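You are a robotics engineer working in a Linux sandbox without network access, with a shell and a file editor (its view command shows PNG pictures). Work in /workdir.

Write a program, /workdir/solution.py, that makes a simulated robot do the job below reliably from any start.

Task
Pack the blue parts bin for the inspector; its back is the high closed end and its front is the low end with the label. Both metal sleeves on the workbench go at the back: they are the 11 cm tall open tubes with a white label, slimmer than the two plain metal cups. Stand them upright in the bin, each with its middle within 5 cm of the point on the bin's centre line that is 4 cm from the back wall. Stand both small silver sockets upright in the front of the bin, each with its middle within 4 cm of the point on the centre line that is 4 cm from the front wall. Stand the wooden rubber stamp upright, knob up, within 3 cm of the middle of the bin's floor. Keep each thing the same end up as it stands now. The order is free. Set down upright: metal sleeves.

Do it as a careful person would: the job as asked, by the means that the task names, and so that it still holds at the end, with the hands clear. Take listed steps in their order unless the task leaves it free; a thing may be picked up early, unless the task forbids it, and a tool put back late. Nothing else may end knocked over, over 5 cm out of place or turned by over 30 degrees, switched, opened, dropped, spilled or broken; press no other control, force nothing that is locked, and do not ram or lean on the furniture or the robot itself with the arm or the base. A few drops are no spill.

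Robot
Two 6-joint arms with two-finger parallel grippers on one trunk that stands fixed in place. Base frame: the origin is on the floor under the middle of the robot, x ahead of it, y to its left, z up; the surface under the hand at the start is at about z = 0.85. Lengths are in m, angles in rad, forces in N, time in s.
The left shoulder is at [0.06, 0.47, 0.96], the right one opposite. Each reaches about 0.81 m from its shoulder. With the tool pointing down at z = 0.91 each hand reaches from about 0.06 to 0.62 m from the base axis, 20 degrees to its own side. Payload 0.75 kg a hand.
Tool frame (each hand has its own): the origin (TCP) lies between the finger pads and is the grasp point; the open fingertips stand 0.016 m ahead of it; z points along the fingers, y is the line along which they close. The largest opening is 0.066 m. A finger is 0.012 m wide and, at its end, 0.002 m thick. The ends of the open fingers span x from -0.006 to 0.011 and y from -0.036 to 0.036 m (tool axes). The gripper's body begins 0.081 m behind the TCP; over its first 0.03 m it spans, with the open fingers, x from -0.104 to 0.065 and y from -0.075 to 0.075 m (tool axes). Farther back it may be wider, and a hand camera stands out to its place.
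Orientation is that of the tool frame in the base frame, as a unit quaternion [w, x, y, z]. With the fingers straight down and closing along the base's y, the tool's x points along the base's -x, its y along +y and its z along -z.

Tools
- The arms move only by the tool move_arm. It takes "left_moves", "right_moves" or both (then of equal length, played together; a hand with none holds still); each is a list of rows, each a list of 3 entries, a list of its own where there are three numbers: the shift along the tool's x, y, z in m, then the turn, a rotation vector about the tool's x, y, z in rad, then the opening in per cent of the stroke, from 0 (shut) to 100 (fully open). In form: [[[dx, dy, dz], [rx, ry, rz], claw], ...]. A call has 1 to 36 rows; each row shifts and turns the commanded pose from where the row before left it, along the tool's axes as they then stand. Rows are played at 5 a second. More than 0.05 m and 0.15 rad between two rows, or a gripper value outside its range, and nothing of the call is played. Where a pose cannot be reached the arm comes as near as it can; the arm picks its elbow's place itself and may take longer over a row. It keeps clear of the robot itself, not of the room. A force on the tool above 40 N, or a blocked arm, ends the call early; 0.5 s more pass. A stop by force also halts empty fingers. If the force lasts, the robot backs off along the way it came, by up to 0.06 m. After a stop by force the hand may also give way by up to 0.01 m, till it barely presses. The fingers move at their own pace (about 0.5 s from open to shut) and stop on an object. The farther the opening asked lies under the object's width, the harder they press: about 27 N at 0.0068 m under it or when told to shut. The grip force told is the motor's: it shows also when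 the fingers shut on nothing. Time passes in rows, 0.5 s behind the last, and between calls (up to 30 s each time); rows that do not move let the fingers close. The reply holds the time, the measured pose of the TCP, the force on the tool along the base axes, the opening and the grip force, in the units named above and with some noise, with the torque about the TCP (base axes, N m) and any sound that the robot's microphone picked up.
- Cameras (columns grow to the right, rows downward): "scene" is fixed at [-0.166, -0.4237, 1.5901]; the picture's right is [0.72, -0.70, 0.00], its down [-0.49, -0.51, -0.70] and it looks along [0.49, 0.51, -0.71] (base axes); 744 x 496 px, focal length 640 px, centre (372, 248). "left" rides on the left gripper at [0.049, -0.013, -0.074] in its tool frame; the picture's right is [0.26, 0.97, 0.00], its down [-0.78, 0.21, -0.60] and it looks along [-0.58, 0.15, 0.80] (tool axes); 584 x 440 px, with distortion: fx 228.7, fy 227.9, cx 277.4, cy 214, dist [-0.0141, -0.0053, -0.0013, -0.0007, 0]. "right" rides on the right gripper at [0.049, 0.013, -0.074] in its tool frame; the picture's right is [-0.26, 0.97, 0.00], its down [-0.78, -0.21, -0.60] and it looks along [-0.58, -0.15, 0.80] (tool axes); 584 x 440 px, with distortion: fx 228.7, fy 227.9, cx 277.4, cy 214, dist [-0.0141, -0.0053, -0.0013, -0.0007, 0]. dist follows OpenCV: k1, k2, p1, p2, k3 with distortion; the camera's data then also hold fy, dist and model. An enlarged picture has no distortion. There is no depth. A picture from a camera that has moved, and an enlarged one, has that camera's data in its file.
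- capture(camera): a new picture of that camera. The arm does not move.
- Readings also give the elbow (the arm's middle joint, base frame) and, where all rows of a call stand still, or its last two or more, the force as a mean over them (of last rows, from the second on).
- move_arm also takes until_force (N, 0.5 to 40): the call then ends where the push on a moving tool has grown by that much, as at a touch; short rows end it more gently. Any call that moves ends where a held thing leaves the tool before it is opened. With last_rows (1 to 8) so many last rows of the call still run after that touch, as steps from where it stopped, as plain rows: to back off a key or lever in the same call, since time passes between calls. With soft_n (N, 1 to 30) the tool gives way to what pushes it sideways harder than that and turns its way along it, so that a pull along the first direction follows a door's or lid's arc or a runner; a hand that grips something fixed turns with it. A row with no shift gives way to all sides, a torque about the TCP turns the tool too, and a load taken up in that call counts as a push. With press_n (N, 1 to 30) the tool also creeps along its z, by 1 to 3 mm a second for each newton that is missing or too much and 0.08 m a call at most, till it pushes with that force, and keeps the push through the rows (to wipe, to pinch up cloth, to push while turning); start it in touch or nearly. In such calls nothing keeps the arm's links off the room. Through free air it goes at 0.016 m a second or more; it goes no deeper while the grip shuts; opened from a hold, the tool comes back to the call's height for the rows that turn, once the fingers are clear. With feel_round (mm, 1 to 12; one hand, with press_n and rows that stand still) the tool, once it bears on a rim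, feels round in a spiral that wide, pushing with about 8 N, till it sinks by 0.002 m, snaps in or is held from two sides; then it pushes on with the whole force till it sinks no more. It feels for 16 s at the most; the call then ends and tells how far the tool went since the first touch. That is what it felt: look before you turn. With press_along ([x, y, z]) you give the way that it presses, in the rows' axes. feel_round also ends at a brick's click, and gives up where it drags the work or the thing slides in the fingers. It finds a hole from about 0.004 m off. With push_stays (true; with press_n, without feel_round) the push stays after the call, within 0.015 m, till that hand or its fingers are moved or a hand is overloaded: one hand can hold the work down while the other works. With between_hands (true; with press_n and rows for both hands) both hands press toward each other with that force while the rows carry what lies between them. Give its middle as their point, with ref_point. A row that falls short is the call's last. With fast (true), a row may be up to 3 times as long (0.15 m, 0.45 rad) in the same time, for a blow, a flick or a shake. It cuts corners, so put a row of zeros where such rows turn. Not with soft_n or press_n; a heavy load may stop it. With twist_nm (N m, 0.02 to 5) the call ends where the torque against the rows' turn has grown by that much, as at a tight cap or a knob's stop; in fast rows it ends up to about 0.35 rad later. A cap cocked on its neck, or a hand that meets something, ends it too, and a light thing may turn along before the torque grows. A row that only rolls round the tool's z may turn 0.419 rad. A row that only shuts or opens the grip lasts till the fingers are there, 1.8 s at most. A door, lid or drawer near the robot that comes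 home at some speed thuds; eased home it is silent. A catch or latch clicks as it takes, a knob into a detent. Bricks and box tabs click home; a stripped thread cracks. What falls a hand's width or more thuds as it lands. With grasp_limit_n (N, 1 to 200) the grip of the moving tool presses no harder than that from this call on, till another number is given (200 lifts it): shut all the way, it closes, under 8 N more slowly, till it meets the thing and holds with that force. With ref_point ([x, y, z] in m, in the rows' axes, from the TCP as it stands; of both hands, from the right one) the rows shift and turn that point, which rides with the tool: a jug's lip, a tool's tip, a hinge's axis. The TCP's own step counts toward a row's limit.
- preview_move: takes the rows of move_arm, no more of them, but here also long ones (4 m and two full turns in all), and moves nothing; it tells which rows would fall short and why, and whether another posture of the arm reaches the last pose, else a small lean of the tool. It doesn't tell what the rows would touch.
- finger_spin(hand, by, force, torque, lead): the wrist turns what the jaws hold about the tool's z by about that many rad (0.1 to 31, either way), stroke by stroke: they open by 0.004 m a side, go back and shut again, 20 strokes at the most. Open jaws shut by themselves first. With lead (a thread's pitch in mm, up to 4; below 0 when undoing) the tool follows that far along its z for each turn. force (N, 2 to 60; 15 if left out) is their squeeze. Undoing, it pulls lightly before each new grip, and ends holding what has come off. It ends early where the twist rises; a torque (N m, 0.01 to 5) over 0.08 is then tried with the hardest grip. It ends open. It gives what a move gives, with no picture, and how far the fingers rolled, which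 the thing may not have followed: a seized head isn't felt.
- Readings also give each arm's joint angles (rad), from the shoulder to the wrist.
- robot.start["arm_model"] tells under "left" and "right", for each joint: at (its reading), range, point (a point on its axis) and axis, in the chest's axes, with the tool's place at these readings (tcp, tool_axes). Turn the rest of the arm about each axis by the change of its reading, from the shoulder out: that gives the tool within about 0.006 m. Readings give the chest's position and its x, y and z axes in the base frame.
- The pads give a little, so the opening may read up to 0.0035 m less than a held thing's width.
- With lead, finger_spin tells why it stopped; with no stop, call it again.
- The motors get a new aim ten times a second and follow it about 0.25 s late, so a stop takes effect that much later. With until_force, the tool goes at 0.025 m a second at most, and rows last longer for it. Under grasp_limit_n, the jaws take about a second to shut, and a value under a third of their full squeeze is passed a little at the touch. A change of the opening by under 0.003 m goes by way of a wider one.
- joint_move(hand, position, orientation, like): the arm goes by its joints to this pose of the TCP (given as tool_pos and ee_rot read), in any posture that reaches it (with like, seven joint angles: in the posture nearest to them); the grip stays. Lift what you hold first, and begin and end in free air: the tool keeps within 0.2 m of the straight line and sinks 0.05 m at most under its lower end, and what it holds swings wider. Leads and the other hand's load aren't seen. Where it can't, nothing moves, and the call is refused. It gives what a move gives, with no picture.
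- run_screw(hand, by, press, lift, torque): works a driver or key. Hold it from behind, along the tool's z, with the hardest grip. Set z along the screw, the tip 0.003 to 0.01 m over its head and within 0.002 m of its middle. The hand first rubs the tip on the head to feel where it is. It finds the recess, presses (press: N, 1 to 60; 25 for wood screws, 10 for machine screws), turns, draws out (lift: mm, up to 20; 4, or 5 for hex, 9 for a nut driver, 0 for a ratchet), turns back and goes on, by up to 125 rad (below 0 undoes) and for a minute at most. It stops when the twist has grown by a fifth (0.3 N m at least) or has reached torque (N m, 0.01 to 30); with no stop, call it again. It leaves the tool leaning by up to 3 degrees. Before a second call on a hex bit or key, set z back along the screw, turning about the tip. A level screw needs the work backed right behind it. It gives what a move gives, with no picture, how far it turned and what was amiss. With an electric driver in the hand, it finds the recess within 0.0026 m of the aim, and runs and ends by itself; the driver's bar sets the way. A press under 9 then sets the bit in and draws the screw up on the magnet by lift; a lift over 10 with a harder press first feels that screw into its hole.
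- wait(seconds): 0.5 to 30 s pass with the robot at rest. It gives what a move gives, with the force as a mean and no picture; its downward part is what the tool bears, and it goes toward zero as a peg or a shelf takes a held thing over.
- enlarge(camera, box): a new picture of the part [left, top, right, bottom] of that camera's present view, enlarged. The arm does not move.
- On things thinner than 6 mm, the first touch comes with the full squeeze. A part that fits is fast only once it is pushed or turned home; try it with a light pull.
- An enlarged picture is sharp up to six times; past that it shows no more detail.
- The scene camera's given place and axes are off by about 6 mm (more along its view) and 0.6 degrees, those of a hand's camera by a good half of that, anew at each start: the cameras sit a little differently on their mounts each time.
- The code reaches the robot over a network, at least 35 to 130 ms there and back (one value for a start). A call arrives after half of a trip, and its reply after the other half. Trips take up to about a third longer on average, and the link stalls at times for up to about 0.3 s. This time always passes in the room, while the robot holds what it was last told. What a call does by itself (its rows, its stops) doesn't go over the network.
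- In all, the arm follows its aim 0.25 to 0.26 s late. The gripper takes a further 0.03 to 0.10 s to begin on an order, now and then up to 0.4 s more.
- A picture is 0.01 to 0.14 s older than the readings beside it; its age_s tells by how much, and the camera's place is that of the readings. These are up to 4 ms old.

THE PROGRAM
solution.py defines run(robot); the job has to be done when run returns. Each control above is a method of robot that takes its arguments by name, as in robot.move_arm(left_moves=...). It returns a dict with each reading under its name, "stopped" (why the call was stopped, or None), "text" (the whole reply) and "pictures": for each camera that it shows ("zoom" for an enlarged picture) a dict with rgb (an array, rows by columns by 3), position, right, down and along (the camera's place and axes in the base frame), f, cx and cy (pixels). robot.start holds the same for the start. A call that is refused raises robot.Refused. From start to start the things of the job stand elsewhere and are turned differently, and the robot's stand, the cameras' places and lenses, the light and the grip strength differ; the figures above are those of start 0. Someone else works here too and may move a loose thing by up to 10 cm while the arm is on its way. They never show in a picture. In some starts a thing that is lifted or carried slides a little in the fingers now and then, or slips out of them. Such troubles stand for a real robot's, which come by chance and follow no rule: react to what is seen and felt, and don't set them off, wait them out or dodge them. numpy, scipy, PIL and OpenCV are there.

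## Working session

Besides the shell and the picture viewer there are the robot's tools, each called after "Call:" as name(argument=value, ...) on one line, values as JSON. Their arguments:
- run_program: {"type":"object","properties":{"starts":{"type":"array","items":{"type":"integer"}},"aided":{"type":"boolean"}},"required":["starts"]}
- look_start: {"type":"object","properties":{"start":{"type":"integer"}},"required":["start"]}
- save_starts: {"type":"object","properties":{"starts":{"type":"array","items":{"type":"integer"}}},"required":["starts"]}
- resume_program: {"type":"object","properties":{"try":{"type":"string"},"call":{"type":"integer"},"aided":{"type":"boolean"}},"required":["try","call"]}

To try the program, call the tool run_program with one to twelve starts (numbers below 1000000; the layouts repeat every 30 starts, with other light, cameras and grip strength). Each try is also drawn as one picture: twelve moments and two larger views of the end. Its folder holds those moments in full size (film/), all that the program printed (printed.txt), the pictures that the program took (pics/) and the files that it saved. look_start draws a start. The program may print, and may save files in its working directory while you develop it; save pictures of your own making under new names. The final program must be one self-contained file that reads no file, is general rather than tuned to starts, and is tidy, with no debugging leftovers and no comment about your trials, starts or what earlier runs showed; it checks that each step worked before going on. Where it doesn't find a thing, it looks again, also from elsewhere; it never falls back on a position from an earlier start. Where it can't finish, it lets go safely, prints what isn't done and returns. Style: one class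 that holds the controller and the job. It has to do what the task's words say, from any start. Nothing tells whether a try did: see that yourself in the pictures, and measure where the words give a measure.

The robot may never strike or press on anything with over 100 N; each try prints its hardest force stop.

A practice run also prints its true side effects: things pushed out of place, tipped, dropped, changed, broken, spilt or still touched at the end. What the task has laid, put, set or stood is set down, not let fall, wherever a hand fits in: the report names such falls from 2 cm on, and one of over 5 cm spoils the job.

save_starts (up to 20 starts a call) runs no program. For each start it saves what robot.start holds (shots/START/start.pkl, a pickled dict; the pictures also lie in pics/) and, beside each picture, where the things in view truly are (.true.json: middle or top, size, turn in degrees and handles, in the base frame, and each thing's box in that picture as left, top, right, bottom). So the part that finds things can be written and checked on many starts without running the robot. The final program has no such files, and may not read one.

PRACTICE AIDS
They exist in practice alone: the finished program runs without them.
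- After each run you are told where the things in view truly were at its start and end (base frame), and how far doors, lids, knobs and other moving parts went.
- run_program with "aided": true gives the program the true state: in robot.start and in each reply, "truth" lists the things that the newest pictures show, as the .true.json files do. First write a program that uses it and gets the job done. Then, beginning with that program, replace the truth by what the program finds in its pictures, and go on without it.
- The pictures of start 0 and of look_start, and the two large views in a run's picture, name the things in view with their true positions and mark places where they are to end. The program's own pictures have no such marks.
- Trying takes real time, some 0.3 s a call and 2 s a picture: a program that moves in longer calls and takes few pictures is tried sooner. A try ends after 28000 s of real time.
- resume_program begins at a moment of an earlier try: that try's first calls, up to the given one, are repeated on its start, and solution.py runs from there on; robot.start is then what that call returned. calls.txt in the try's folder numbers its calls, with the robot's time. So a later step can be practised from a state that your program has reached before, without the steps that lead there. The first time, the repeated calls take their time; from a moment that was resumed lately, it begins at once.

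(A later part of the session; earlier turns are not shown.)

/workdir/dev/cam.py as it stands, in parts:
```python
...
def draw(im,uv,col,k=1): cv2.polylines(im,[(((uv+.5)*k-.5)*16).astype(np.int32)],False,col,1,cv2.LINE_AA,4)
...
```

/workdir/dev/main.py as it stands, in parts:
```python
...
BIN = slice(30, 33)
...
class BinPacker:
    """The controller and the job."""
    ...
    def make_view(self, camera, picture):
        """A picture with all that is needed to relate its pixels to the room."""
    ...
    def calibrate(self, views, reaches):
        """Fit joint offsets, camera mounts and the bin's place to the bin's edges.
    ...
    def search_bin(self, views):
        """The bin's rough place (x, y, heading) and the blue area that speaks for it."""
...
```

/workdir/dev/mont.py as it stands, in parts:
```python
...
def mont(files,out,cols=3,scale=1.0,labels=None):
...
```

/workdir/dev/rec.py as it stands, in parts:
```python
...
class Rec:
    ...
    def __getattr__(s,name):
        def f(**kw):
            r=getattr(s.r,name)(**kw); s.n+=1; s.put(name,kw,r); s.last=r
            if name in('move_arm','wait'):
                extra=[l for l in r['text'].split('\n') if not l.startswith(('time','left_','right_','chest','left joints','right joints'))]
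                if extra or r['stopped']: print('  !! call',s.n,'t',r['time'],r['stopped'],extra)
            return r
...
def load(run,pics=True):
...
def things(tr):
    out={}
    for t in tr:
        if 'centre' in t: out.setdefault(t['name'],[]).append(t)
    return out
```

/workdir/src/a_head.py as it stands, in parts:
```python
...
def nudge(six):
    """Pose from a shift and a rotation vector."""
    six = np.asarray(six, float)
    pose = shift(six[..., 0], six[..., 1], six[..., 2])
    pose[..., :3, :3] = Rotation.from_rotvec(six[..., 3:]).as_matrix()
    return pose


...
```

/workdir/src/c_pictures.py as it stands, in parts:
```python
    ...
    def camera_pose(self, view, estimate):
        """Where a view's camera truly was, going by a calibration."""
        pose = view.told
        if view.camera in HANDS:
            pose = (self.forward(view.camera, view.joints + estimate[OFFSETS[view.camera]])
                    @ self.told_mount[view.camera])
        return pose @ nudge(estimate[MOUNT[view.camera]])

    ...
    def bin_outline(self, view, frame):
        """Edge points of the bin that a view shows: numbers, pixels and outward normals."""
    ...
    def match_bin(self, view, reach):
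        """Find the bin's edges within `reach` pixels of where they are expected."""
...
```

Call:
run_program(starts=[30,33,34,36,37,41,47,48,51,54,56,59], aided=true)

```text
start 30: the program ran to its end; ended at 55 s after 46 calls; force stops 0; side effects: none; picture: runs/007_start30/film.png
truly, at the start (base frame, m): socket middle [0.301, 0.086, 0.864], turned 42.0 degrees; parts bin top [0.38, -0.078, 0.854], turned -91.0 degrees; socket middle [0.294, -0.328, 0.864], turned 147.0 degrees; rubber stamp middle [0.305, 0.172, 0.889], turned -90.0 degrees; metal sleeve middle [0.406, 0.083, 0.905], turned -95.0 degrees; metal sleeve middle [0.316, -0.236, 0.905], turned 72.0 degrees; parts bin middle [0.38, -0.078, 0.912], turned -91.0 degrees; scouring pad middle [0.545, -0.255, 0.855]; filter housing middle [0.605, 0.165, 0.995], turned -86.0 degrees; dust cap middle [0.57, -0.53, 0.858], turned -90.0 degrees; filter bowl middle [0.54, 0.375, 0.91], turned -90.0 degrees
truly, at the end (base frame, m): socket middle [0.301, 0.086, 0.864], turned 42.0 degrees; socket middle [0.294, -0.328, 0.864], turned 147.0 degrees; rubber stamp middle [0.305, 0.172, 0.889], turned -90.0 degrees; metal sleeve middle [0.406, 0.083, 0.905], turned -95.0 degrees; metal sleeve middle [0.316, -0.236, 0.905], turned 72.0 degrees; filter bowl middle [0.54, 0.375, 0.91], turned -90.0 degrees; sponge middle [0.54, 0.52, 0.866]; dust cap middle [0.57, -0.53, 0.858], turned -90.0 degrees; nut middle [0.592, 0.64, 0.868], turned -50.0 degrees
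bin [ 0.395      -0.07       -0.05235988] 0.041997126967851184

start 33: the program ran to its end; ended at 53 s after 46 calls; force stops 0; side effects: none; picture: runs/007_start33/film.png
truly, at the start (base frame, m): socket middle [0.326, 0.043, 0.864], turned 97.0 degrees; parts bin top [0.42, -0.1, 0.854], turned -90.0 degrees; socket middle [0.327, -0.393, 0.864], turned 121.0 degrees; rubber stamp middle [0.298, 0.122, 0.889], turned -90.0 degrees; metal sleeve middle [0.417, 0.025, 0.905], turned 94.0 degrees; metal sleeve middle [0.493, -0.31, 0.905], turned -3.0 degrees; parts bin middle [0.42, -0.1, 0.912], turned -90.0 degrees; scouring pad middle [0.595, -0.255, 0.855]; filter housing middle [0.655, 0.165, 0.995], turned -86.0 degrees
truly, at the end (base frame, m): socket middle [0.326, 0.043, 0.864], turned 97.0 degrees; parts bin top [0.42, -0.1, 0.854], turned -90.0 degrees; socket middle [0.327, -0.393, 0.864], turned 121.0 degrees; rubber stamp middle [0.298, 0.122, 0.889], turned -90.0 degrees; metal sleeve middle [0.417, 0.025, 0.905], turned 94.0 degrees; metal sleeve middle [0.493, -0.31, 0.905], turned -3.0 degrees; filter bowl middle [0.59, 0.375, 0.91], turned -90.0 degrees; sponge middle [0.59, 0.52, 0.866]; dust cap middle [0.62, -0.53, 0.858], turned -90.0 degrees
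bin [ 0.42  -0.095  0.   ] 0.037724272391581964

start 34: the program ran to its end; ended at 54 s after 46 calls; force stops 0; side effects: none; picture: runs/007_start34/film.png
truly, at the start (base frame, m): socket middle [0.264, -0.001, 0.864], turned -12.0 degrees; parts bin top [0.37, -0.1, 0.854], turned -90.0 degrees; socket middle [0.284, -0.315, 0.864], turned -127.0 degrees; rubber stamp middle [0.365, 0.315, 0.889], turned -90.0 degrees; metal sleeve middle [0.388, 0.065, 0.905], turned 88.0 degrees; metal sleeve middle [0.434, -0.32, 0.905], turned 83.0 degrees; parts bin middle [0.37, -0.1, 0.912], turned -90.0 degrees; filter housing middle [0.605, 0.165, 0.995], turned -86.0 degrees; scouring pad middle [0.545, -0.255, 0.855]; filter bowl middle [0.54, 0.375, 0.91], turned -90.0 degrees
truly, at the end (base frame, m): socket middle [0.264, -0.001, 0.864], turned -12.0 degrees; parts bin top [0.37, -0.1, 0.854], turned -90.0 degrees; socket middle [0.284, -0.315, 0.864], turned -127.0 degrees; rubber stamp middle [0.365, 0.315, 0.889], turned -90.0 degrees; metal sleeve middle [0.388, 0.065, 0.905], turned 88.0 degrees; metal sleeve middle [0.434, -0.32, 0.905], turned 83.0 degrees; filter bowl middle [0.54, 0.375, 0.91], turned -90.0 degrees; sponge middle [0.54, 0.52, 0.866]; dust cap middle [0.57, -0.53, 0.858], turned -90.0 degrees; nut middle [0.592, 0.64, 0.868], turned -50.0 degrees
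bin [ 0.355 -0.115  0.   ] 0.03336600918369736

start 36: the program ran to its end; ended at 57 s after 46 calls; force stops 0; side effects: none; picture: runs/007_start36/film.png
truly, at the start (base frame, m): socket middle [0.313, -0.021, 0.864], turned 109.0 degrees; parts bin top [0.42, -0.15, 0.854], turned -90.0 degrees; socket middle [0.319, -0.441, 0.864], turned -61.0 degrees; rubber stamp middle [0.32, 0.111, 0.889], turned -90.0 degrees; metal sleeve middle [0.416, -0.001, 0.905], turned -14.0 degrees; metal sleeve middle [0.374, -0.364, 0.905], turned 172.0 degrees; parts bin middle [0.42, -0.15, 0.912], turned -90.0 degrees; filter housing middle [0.655, 0.115, 0.995], turned -86.0 degrees; scouring pad middle [0.595, -0.305, 0.855]
truly, at the end (base frame, m): socket middle [0.313, -0.021, 0.864], turned 109.0 degrees; parts bin top [0.42, -0.15, 0.854], turned -90.0 degrees; socket middle [0.319, -0.441, 0.864], turned -61.0 degrees; rubber stamp middle [0.32, 0.111, 0.889], turned -90.0 degrees; metal sleeve middle [0.416, -0.001, 0.905], turned -14.0 degrees; metal sleeve middle [0.374, -0.364, 0.905], turned 172.0 degrees; sponge middle [0.59, 0.47, 0.866]; filter bowl middle [0.59, 0.325, 0.91], turned -90.0 degrees
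bin [ 0.415 -0.155  0.   ] 0.039004720855460244

start 37: the program ran to its end; ended at 52 s after 46 calls; force stops 0; side effects: none; picture: runs/007_start37/film.png
truly, at the start (base frame, m): socket middle [0.272, 0.126, 0.864], turned -1.0 degrees; parts bin top [0.323, -0.046, 0.854], turned 10.0 degrees; socket middle [0.263, -0.23, 0.864], turned 126.0 degrees; rubber stamp middle [0.306, 0.349, 0.889], turned -90.0 degrees; metal sleeve middle [0.366, 0.133, 0.905], turned -99.0 degrees; metal sleeve middle [0.358, -0.229, 0.905], turned 176.0 degrees; parts bin middle [0.323, -0.046, 0.912], turned 10.0 degrees; scouring pad middle [0.545, -0.205, 0.855]; filter housing middle [0.605, 0.215, 0.995], turned -86.0 degrees; filter bowl middle [0.54, 0.425, 0.91], turned -90.0 degrees
truly, at the end (base frame, m): socket middle [0.272, 0.126, 0.864], turned -1.0 degrees; parts bin top [0.323, -0.046, 0.854], turned 10.0 degrees; socket middle [0.263, -0.23, 0.864], turned 126.0 degrees; rubber stamp middle [0.306, 0.349, 0.889], turned -90.0 degrees; metal sleeve middle [0.366, 0.133, 0.905], turned -99.0 degrees; metal sleeve middle [0.358, -0.229, 0.905], turned 176.0 degrees; filter bowl middle [0.54, 0.425, 0.91], turned -90.0 degrees; sponge middle [0.54, 0.57, 0.866]; dust cap middle [0.57, -0.48, 0.858], turned -90.0 degrees
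bin [ 0.32       -0.025       1.69296937] 0.04784271444453137

start 41: the program ran to its end; ended at 59 s after 46 calls; force stops 0; side effects: none; picture: runs/007_start41/film.png
truly, at the start (base frame, m): socket middle [0.276, -0.01, 0.864], turned 143.0 degrees; parts bin top [0.392, -0.109, 0.854], turned 176.0 degrees; socket middle [0.278, -0.399, 0.864], turned -80.0 degrees; rubber stamp middle [0.296, 0.182, 0.889], turned -90.0 degrees; metal sleeve middle [0.367, 0.17, 0.905], turned -87.0 degrees; metal sleeve middle [0.409, -0.28, 0.905], turned 9.0 degrees; parts bin middle [0.392, -0.109, 0.912], turned 176.0 degrees; filter housing middle [0.605, 0.165, 0.995], turned -86.0 degrees; scouring pad middle [0.545, -0.255, 0.855]; filter bowl middle [0.54, 0.375, 0.91], turned -90.0 degrees
truly, at the end (base frame, m): socket middle [0.276, -0.01, 0.864], turned 143.0 degrees; socket middle [0.278, -0.399, 0.864], turned -80.0 degrees; rubber stamp middle [0.296, 0.182, 0.889], turned -90.0 degrees; metal sleeve middle [0.367, 0.17, 0.905], turned -87.0 degrees; metal sleeve middle [0.409, -0.28, 0.905], turned 9.0 degrees; filter bowl middle [0.54, 0.375, 0.91], turned -90.0 degrees; sponge middle [0.54, 0.52, 0.866]; dust cap middle [0.57, -0.53, 0.858], turned -90.0 degrees; nut middle [0.592, 0.64, 0.868], turned -50.0 degrees
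bin [ 0.435     -0.07       3.4906585] 0.01175353969349432

start 47: the program ran to its end; ended at 55 s after 47 calls; force stops 0; side effects: none; picture: runs/007_start47/film.png
truly, at the start (base frame, m): socket middle [0.339, 0.131, 0.864], turned -46.0 degrees; parts bin top [0.404, -0.07, 0.854], turned -4.0 degrees; socket middle [0.356, -0.348, 0.864], turned -84.0 degrees; rubber stamp middle [0.342, 0.22, 0.889], turned -90.0 degrees; metal sleeve middle [0.485, 0.218, 0.905], turned 172.0 degrees; metal sleeve middle [0.394, -0.236, 0.905], turned -94.0 degrees; parts bin middle [0.404, -0.07, 0.912], turned -4.0 degrees; scouring pad middle [0.595, -0.205, 0.855]; filter housing middle [0.655, 0.215, 0.995], turned -86.0 degrees; dust cap middle [0.62, -0.48, 0.858], turned -90.0 degrees; filter bowl middle [0.59, 0.425, 0.91], turned -90.0 degrees
truly, at the end (base frame, m): socket middle [0.339, 0.131, 0.864], turned -46.0 degrees; parts bin top [0.404, -0.07, 0.854], turned -4.0 degrees; socket middle [0.356, -0.348, 0.864], turned -84.0 degrees; rubber stamp middle [0.342, 0.22, 0.889], turned -90.0 degrees; metal sleeve middle [0.485, 0.218, 0.905], turned 172.0 degrees; metal sleeve middle [0.394, -0.236, 0.905], turned -94.0 degrees; filter bowl middle [0.59, 0.425, 0.91], turned -90.0 degrees; sponge middle [0.59, 0.57, 0.866]; dust cap middle [0.62, -0.48, 0.858], turned -90.0 degrees
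bin [ 0.41       -0.09        1.51843645] 0.028567325010814115

start 48: the program ran to its end; ended at 54 s after 46 calls; force stops 0; side effects: none; picture: runs/007_start48/film.png
truly, at the start (base frame, m): socket middle [0.334, 0.088, 0.864], turned -162.0 degrees; parts bin top [0.371, -0.057, 0.854], turned 74.0 degrees; socket middle [0.316, -0.302, 0.864], turned 52.0 degrees; rubber stamp middle [0.299, 0.186, 0.889], turned -90.0 degrees; metal sleeve middle [0.456, 0.098, 0.905], turned -22.0 degrees; metal sleeve middle [0.466, -0.312, 0.905], turned 108.0 degrees; parts bin middle [0.371, -0.057, 0.912], turned 74.0 degrees; filter housing middle [0.655, 0.215, 0.995], turned -86.0 degrees; scouring pad middle [0.595, -0.205, 0.855]; filter bowl middle [0.59, 0.425, 0.91], turned -90.0 degrees
truly, at the end (base frame, m): socket middle [0.334, 0.088, 0.864], turned -162.0 degrees; parts bin top [0.371, -0.057, 0.854], turned 74.0 degrees; socket middle [0.316, -0.302, 0.864], turned 52.0 degrees; rubber stamp middle [0.299, 0.186, 0.889], turned -90.0 degrees; metal sleeve middle [0.456, 0.098, 0.905], turned -22.0 degrees; metal sleeve middle [0.466, -0.312, 0.905], turned 108.0 degrees; filter bowl middle [0.59, 0.425, 0.91], turned -90.0 degrees; sponge middle [0.59, 0.57, 0.866]; dust cap middle [0.62, -0.48, 0.858], turned -90.0 degrees
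bin [ 0.365      -0.055       2.89724656] 0.04126850693321281

start 51: the program ran to its end; ended at 56 s after 46 calls; force stops 0; side effects: none; picture: runs/007_start51/film.png
truly, at the start (base frame, m): socket middle [0.261, -0.016, 0.864], turned -55.0 degrees; parts bin top [0.331, -0.151, 0.854], turned 76.0 degrees; socket middle [0.262, -0.335, 0.864], turned -148.0 degrees; rubber stamp middle [0.28, 0.304, 0.889], turned -90.0 degrees; metal sleeve middle [0.429, -0.002, 0.905], turned 178.0 degrees; metal sleeve middle [0.433, -0.432, 0.905], turned -7.0 degrees; parts bin middle [0.331, -0.151, 0.912], turned 76.0 degrees; scouring pad middle [0.545, -0.305, 0.855]; filter housing middle [0.605, 0.115, 0.995], turned -86.0 degrees; dust cap middle [0.57, -0.58, 0.858], turned -90.0 degrees; filter bowl middle [0.54, 0.325, 0.91], turned -90.0 degrees
truly, at the end (base frame, m): socket middle [0.261, -0.016, 0.864], turned -55.0 degrees; socket middle [0.262, -0.335, 0.864], turned -148.0 degrees; rubber stamp middle [0.28, 0.304, 0.889], turned -90.0 degrees; metal sleeve middle [0.429, -0.002, 0.905], turned 178.0 degrees; metal sleeve middle [0.433, -0.432, 0.905], turned -7.0 degrees; sponge middle [0.54, 0.47, 0.866]; filter bowl middle [0.54, 0.325, 0.91], turned -90.0 degrees; dust cap middle [0.57, -0.58, 0.858], turned -90.0 degrees; parts bin middle [0.331, -0.151, 0.912], turned 76.0 degrees; nut middle [0.592, 0.59, 0.868], turned -50.0 degrees; nut middle [0.592, 0.628, 0.868], turned -90.0 degrees; scouring pad middle [0.545, -0.305, 0.855]; steel parts dish middle [0.6, 0.61, 0.871], turned -90.0 degrees
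bin [ 0.33       -0.17        2.91469985] 0.049661148993832505

start 54: the program ran to its end; ended at 57 s after 46 calls; force stops 0; side effects: none; picture: runs/007_start54/film.png
truly, at the start (base frame, m): socket middle [0.274, 0.026, 0.864], turned -76.0 degrees; parts bin top [0.37, -0.1, 0.854], turned -90.0 degrees; socket middle [0.268, -0.4, 0.864], turned -174.0 degrees; rubber stamp middle [0.289, 0.168, 0.889], turned -90.0 degrees; metal sleeve middle [0.352, 0.05, 0.905], turned -111.0 degrees; metal sleeve middle [0.27, -0.268, 0.905], turned -168.0 degrees; parts bin middle [0.37, -0.1, 0.912], turned -90.0 degrees; filter housing middle [0.605, 0.165, 0.995], turned -86.0 degrees; scouring pad middle [0.545, -0.255, 0.855]; filter bowl middle [0.54, 0.375, 0.91], turned -90.0 degrees
truly, at the end (base frame, m): socket middle [0.274, 0.026, 0.864], turned -76.0 degrees; parts bin top [0.37, -0.1, 0.854], turned -90.0 degrees; socket middle [0.268, -0.4, 0.864], turned -174.0 degrees; rubber stamp middle [0.289, 0.168, 0.889], turned -90.0 degrees; metal sleeve middle [0.352, 0.05, 0.905], turned -111.0 degrees; metal sleeve middle [0.27, -0.268, 0.905], turned -168.0 degrees; filter bowl middle [0.54, 0.375, 0.91], turned -90.0 degrees; sponge middle [0.54, 0.52, 0.866]; dust cap middle [0.57, -0.53, 0.858], turned -90.0 degrees; nut middle [0.592, 0.64, 0.868], turned -50.0 degrees
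truly, parts that move: sander trigger turns from 0 (shut) to 6 (open) degrees: -0 at the start, -0 to -0 on the way, -0 at the end
  !! call 1 t 0.8 None ['head pan, tilt: [-0.077, 1.021]']
  !! call 2 t 3.6 None ['head pan, tilt: [-0.077, 1.021]']
  !! call 3 t 5.5 None ['head pan, tilt: [-0.077, 1.021]']
bin [ 0.415      -0.11        3.14159265] 0.038236738286524526
  !! call 5 t 7.0 None ['head pan, tilt: [-0.077, 1.021]']
  !! call 7 t 8.5 None ['head pan, tilt: [-0.077, 1.021]']
  !! call 9 t 10.9 None ['head pan, tilt: [-0.077, 1.021]']
  !! call 11 t 13.5 None ['head pan, tilt: [-0.077, 1.021]']
  !! call 13 t 16.1 None ['head pan, tilt: [-0.077, 1.021]']
  !! call 15 t 19.5 None ['head pan, tilt: [-0.077, 1.021]']
  !! call 17 t 21.6 None ['head pan, tilt: [-0.077, 1.021]']
  !! call 19 t 25.2 None ['head pan, tilt: [-0.077, 1.021]']
  !! call 21 t 27.6 None ['head pan, tilt: [-0.077, 1.021]']
  !! call 23 t 29.2 None ['head pan, tilt: [-0.077, 1.021]']
  !! call 25 t 31.8 None ['head pan, tilt: [-0.077, 1.021]']
  !! call 26 t 33.0 None ['head pan, tilt: [-0.077, 1.021]']
  !! call 28 t 34.6 None ['head pan, tilt: [-0.077, 1.021]']
  !! call 30 t 37.0 None ['head pan, tilt: [-0.077, 1.021]']
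  !! call 32 t 39.6 None ['head pan, tilt: [-0.077, 1.021]']
  !! call 34 t 42.2 None ['head pan, tilt: [-0.077, 1.021]']
  !! call 36 t 45.4 None ['head pan, tilt: [-0.077, 1.021]']
  !! call 38 t 47.5 None ['head pan, tilt: [-0.077, 1.021]']
  !! call 40 t 50.7 None ['head pan, tilt: [-0.077, 1.021]']
  !! call 42 t 52.9 None ['head pan, tilt: [-0.077, 1.021]']
  !! call 44 t 54.5 None ['head pan, tilt: [-0.077, 1.021]']
  !! call 46 t 57.1 None ['head pan, tilt: [-0.077, 1.021]']

start 56: the program ran to its end; ended at 51 s after 45 calls; force stops 0; side effects: none; picture: runs/007_start56/film.png
truly, at the start (base frame, m): socket middle [0.333, -0.05, 0.864], turned -66.0 degrees; parts bin top [0.366, -0.196, 0.854], turned -78.0 degrees; socket middle [0.32, -0.42, 0.864], turned 105.0 degrees; rubber stamp middle [0.465, 0.176, 0.889], turned -90.0 degrees; metal sleeve middle [0.338, 0.087, 0.905], turned -164.0 degrees; metal sleeve middle [0.33, -0.362, 0.905], turned 176.0 degrees; parts bin middle [0.366, -0.196, 0.912], turned -78.0 degrees; sponge middle [0.59, 0.47, 0.866]; filter bowl middle [0.59, 0.325, 0.91], turned -90.0 degrees; scouring pad middle [0.595, -0.305, 0.855]; nut middle [0.642, 0.59, 0.868], turned -50.0 degrees; nut middle [0.642, 0.628, 0.868], turned -90.0 degrees; steel parts dish middle [0.65, 0.61, 0.871], turned -90.0 degrees; nut middle [0.662, 0.609, 0.868], turned -70.0 degrees; filter bowl middle [0.7, 0.34, 0.91], turned -90.0 degrees
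truly, at the end (base frame, m): socket middle [0.333, -0.05, 0.864], turned -66.0 degrees; socket middle [0.32, -0.42, 0.864], turned 105.0 degrees; rubber stamp middle [0.465, 0.176, 0.889], turned -90.0 degrees; metal sleeve middle [0.338, 0.087, 0.905], turned -164.0 degrees; metal sleeve middle [0.33, -0.362, 0.905], turned 176.0 degrees; parts bin middle [0.366, -0.196, 0.912], turned -78.0 degrees; sponge middle [0.59, 0.47, 0.866]; filter bowl middle [0.59, 0.325, 0.91], turned -90.0 degrees
bin [ 0.35       -0.22        6.45771823] 0.03880770593640022

start 59: the program ran to its end; ended at 54 s after 46 calls; force stops 0; side effects: none; picture: runs/007_start59/film.png
truly, at the start (base frame, m): socket middle [0.269, 0.181, 0.864], turned -64.0 degrees; parts bin top [0.333, 0.003, 0.854], turned 73.0 degrees; socket middle [0.281, -0.276, 0.864], turned 120.0 degrees; rubber stamp middle [0.45, 0.271, 0.889], turned -90.0 degrees; metal sleeve middle [0.358, 0.159, 0.905], turned 81.0 degrees; metal sleeve middle [0.468, -0.281, 0.905], turned 179.0 degrees; parts bin middle [0.333, 0.003, 0.912], turned 73.0 degrees; filter housing middle [0.605, 0.265, 0.995], turned -86.0 degrees; scouring pad middle [0.545, -0.155, 0.855]; filter bowl middle [0.54, 0.475, 0.91], turned -90.0 degrees
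truly, at the end (base frame, m): socket middle [0.269, 0.181, 0.864], turned -64.0 degrees; parts bin top [0.333, 0.003, 0.854], turned 73.0 degrees; socket middle [0.281, -0.276, 0.864], turned 120.0 degrees; rubber stamp middle [0.45, 0.271, 0.889], turned -90.0 degrees; metal sleeve middle [0.358, 0.159, 0.905], turned 81.0 degrees; metal sleeve middle [0.468, -0.281, 0.905], turned 179.0 degrees; filter bowl middle [0.54, 0.475, 0.91], turned -90.0 degrees; sponge middle [0.54, 0.62, 0.866]; dust cap middle [0.57, -0.43, 0.858], turned -90.0 degrees
bin [ 0.33       -0.01        2.89724656] 0.04058490532578327
```

```bash
ls /workdir/runs
```

```text
003_start0
004_start0
004_start5
004_start7
005_start1
005_start22
006_start3
007_start30
007_start33
007_start34
007_start36
007_start37
007_start41
007_start47
007_start48
007_start51
007_start54
007_start56
007_start59
```

```bash
cd /workdir; sed -i "s/'left joints','right joints'))\]/'left joints','right joints','head pan'))]/" dev/rec.py; cat > dev/off.py <<'E'
import os; os.environ['OMP_NUM_THREADS']='1'; os.environ['OPENBLAS_NUM_THREADS']='1'
import sys,pickle,time,glob; sys.path.insert(0,'/workdir/dev')
from main import *; from rec import *; from mont import mont
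from cam import circ,draw
np.set_printoptions(suppress=True,linewidth=220,precision=1)
def offline(run,upto=None):
    L=load(run); b=BinPacker(SimpleNamespace(start=L[0][2])); V=[]; T={}
    for i,(n,kw,r) in enumerate(L[:upto]):
        if 'time' in r: b.readings=r
        for k,v in things(r.get('truth',[])).items():
            if len(v)>=len(T.get(k,[])): T[k]=v
        if n in('capture','enlarge'):
            v=b.make_view(kw['camera'],list(r['pictures'].values())[0]); v.call=i; v.truth=things(r.get('truth',[])); V.append(v)
    return b,V,T
def bgr(v): return np.ascontiguousarray(v.rgb[...,::-1]).clip(0,255).astype(np.uint8)
E
cat > dev/t2.py <<'E'
from off import *
for run in sorted(glob.glob('runs/007_*')):
    b,V,T=offline(run); t=time.time(); B=T['parts bin'][0]
    p,a=b.search_bin(V[:1]+V[3:9]+V[13:19]); t1=time.time()-t
    err=lambda p:np.r_[(p[:2]-B['centre'][:2])*1e3,(np.degrees(p[2])-B['yaw']-90+180)%360-180]
    b.estimate[BIN]=p; b.calibrate(V,(40,30,20,12,6,4,3,3))
    print(run[-2:],err(p),err(b.estimate[BIN]),'t %.1f %.1f'%(t1,time.time()-t),np.degrees(b.estimate[:12]),b.estimate[12:15]*1e3,b.estimate[18:21]*1e3)
    print('     ',' '.join('%d'%(100*v.matched/v.expected) if v.expected>10 else '-' for v in V),'slack',np.sqrt(np.mean([v.slack**2 for v in V],0))*[1e3,1e3,1e3,573,573,573])
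    pickle.dump((b.estimate,b.doubt,[v.slack for v in V]),open(run+'/cal.pkl','wb'))
print(np.sqrt(np.diag(b.doubt))*1e3)
mont([f'runs/007_start{s}/pics/005_scene.png' if os.path.exists(f'runs/007_start{s}/pics/005_scene.png') else sorted(glob.glob(f'runs/007_start{s}/pics/*scene.png'))[1] for s in (41,47,54)],'dev/a.jpg',3,.7)
E
python3 dev/t2.py
```

```text
30 [ -5. -17.  -5.] [5.5 4.6 0.3] t 0.8 1.9 [ 0.6  0.2 -0.8  1.2  2.  -3.5  1.   0.  -0.3 -1.  -2.3 -2.1] [ 1.   0.1 -8.7] [ 3.6 -0.5 -3.8]
      73 92 58 48 48 42 56 60 69 76 71 59 28 80 68 69 76 50 67 37 83 slack [0.2 0.3 0.3 0.7 0.6 0.4]
33 [5. 5. 0.] [-4.4  0.6  0.3] t 0.7 1.9 [-0.2  0.1 -0.1  0.4  1.2 -0.9  0.3 -0.3  0.  -0.6  1.4  2. ] [-4.3 -0.9 -5.1] [ 1.4 -1.5  6.8]
      58 - 50 57 46 51 60 69 69 69 64 67 33 68 79 64 70 69 82 46 98 slack [0.2 0.2 0.2 0.5 0.5 0.5]
34 [-15.  -0.   7.] [6.3 1.3 0.3] t 0.8 1.9 [ 0.3  0.2 -0.3 -0.4 -1.4  2.3  1.8 -0.3 -0.2 -4.2 -2.2  4.3] [-2.2  0.4  2.7] [-1.1  0.1  0.9]
      42 94 53 54 61 48 62 70 70 73 74 83 38 90 80 77 77 59 87 58 95 slack [0.2 0.2 0.3 0.4 0.5 0.3]
36 [-10.  -0.   3.] [-0.3  0.4  0. ] t 0.8 1.9 [-1.  -0.1 -0.   2.1 -1.3  2.   0.6  0.2 -0.1 -1.4 -0.3  2.2] [-1.1 -0.6  1.2] [ 3.7  2.3 -2.3]
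      72 - 55 64 55 54 67 68 67 78 59 41 35 72 79 70 74 51 52 63 49 slack [0.2 0.2 0.2 0.4 0.5 0.3]
37 [ 2. -9.  3.] [-4.8  1.9  0.3] t 0.8 1.9 [-0.4 -0.  -0.4  1.4  1.7 -2.2 -0.7 -0.  -0.1  2.8  0.9 -0.5] [ 1.4  3.5 -3.5] [-1.7 -0.4 -7.6]
      63 70 34 68 80 44 83 63 74 52 74 41 52 59 60 58 87 66 54 52 72 slack [0.2 0.2 0.2 0.4 0.7 0.5]
41 [  3. -16.   1.] [8.  5.7 0.7] t 0.7 1.8 [ 1.   0.3 -0.4  0.7  1.3  0.4  0.  -0.2 -0.3  2.  -2.8 -2.4] [0.3 2.4 6.9] [-1.3  1.2 -3.7]
      41 27 20 52 79 34 62 37 36 53 89 2 26 85 72 51 81 58 52 40 42 slack [0.2 0.2 0.2 0.5 0.5 0.5]
47 [ 6. -0.  1.] [-0.5  0.5 -0.2] t 0.7 1.8 [-1.5  0.3 -0.6  3.5 -0.7 -3.9 -1.2 -0.3 -0.1  2.4  1.  -0.6] [ 0.7  0.5 -6.3] [-3.8  1.  -9.9]
      40 66 37 58 54 49 63 40 41 52 81 8 31 82 57 64 76 50 47 38 64 slack [0.2 0.2 0.3 0.4 0.6 0.3]
48 [ 4. -3.  2.] [-7.   1.4  0.5] t 0.7 1.8 [-1.2  0.4 -0.1  3.   1.9 -0.3  0.5  0.1 -0.2 -0.3  1.5  0.6] [ 0.4 -0.9 -3. ] [ 1.2  0.5 -6.3]
      58 100 16 54 76 59 64 56 56 46 68 97 39 75 80 46 80 79 96 61 97 slack [0.2 0.2 0.2 0.3 0.5 0.4]
51 [ 4.  6. -3.] [-6.8 -1.4 -0.7] t 0.7 1.8 [-1.4  0.  -0.1  1.8 -0.7  1.  -0.3 -0.1  0.2  0.7  1.6 -3. ] [-2.2 -0.1  1.5] [-0.7  1.4 -4.6]
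      50 - 51 54 54 51 68 58 57 57 71 75 39 58 76 82 75 37 57 89 57 slack [0.2 0.2 0.3 0.4 0.4 0.4]
54 [-10.  -0.   0.] [-2.3  2.   0.2] t 0.7 1.8 [-0.4  0.1 -0.2  1.2  0.2 -0.9  1.1  0.  -0.1 -2.2 -0.2 -1.1] [-4.8  0.5  1. ] [3.3 2.9 1.3]
      69 0 52 48 55 56 58 69 80 68 70 74 40 90 90 88 78 52 87 43 79 slack [0.2 0.2 0.2 0.5 0.4 0.3]
56 [-6. -4. -2.] [1.4 2.7 0.7] t 0.7 1.7 [ 0.7  0.1 -0.7 -0.3  2.4  1.6  0.8  0.4 -0.2 -1.5 -0.9 -3.6] [-1.2  2.1 -1.5] [-0.7  1.  -0.8]
      62 - 100 67 65 61 69 82 95 77 96 26 80 65 77 84 72 38 41 75 70 slack [0.3 0.3 0.2 0.6 0.7 0.7]
59 [ 7.  2. -3.] [-6.  -1.7 -0.4] t 0.7 1.7 [-1.   0.2 -0.1  1.  -0.3 -4.2 -1.5  0.1 -0.4  2.9  3.8 -0.1] [-2.   0.8 -0.9] [-0.8  1.4 10.1]
      62 48 32 71 76 76 66 47 55 40 55 88 75 53 52 53 66 88 88 69 97 slack [0.1 0.1 0.2 0.4 0.4 0.3]
[2.6 3.7 5.  2.1 3.6 5.9 2.7 3.6 4.9 2.1 3.4 5.7 0.8 0.8 1.1 2.1 3.3 4.2 0.7 0.8 1.  2.2 3.4 4.2 3.3 3.3 3.  4.2 4.3 5.3 1.2 0.9 2.7]
```

View /workdir/dev/a.jpg

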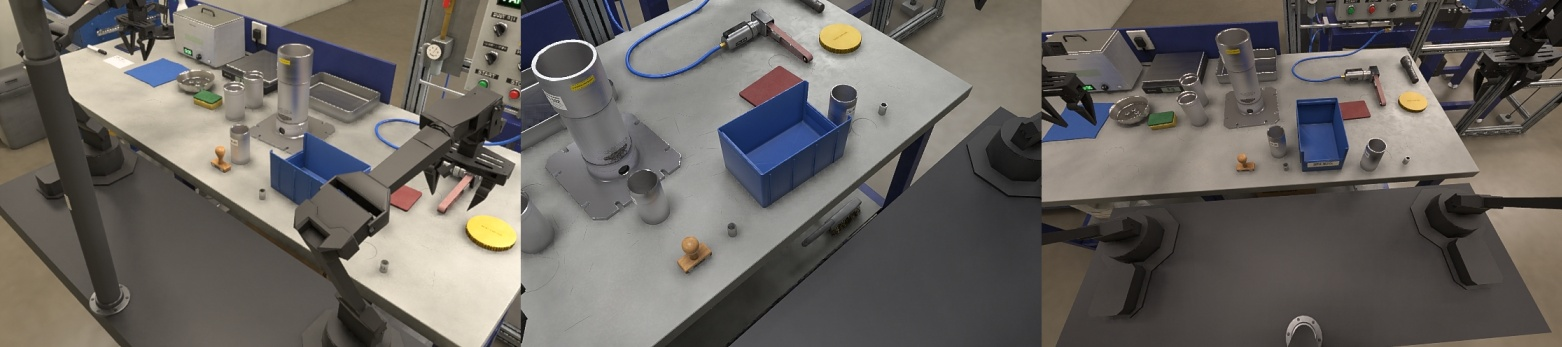

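```bash
cd /workdir; cat >> dev/off.py <<'E'
def calibrated(run):
    b,V,T=offline(run); b.estimate,b.doubt,sl=pickle.load(open(run+'/cal.pkl','rb'))
    for v,s in zip(V,sl): v.slack=s; v.pose=b.camera_pose(v,b.estimate)@nudge(s)
    return b,V,T
def show_bin(b,v):
    im=bgr(v); n,p,_=b.bin_outline(v,b.bin_pose); m,f,nr=b.match_bin(v,3)
    for i,q in zip(n,p):
        if i in m:
            k=list(m).index(i); draw(im,np.array([q,q+(f[k]-q)*10]),(0,255,0))
        else: cv2.circle(im,tuple(q.round().astype(int)),1,(0,0,255),-1)
    return im
E
cat > dev/t3.py <<'E'
from off import *
b,V,T=calibrated('runs/007_start41')
mont([cv2.resize(show_bin(b,V[i])[:260,80:500],None,fx=1.5,fy=1.5) for i in (3,5,7,15,18,19)],'dev/a.jpg',3)
E
python3 dev/t3.py
```

```text
(no output)
```

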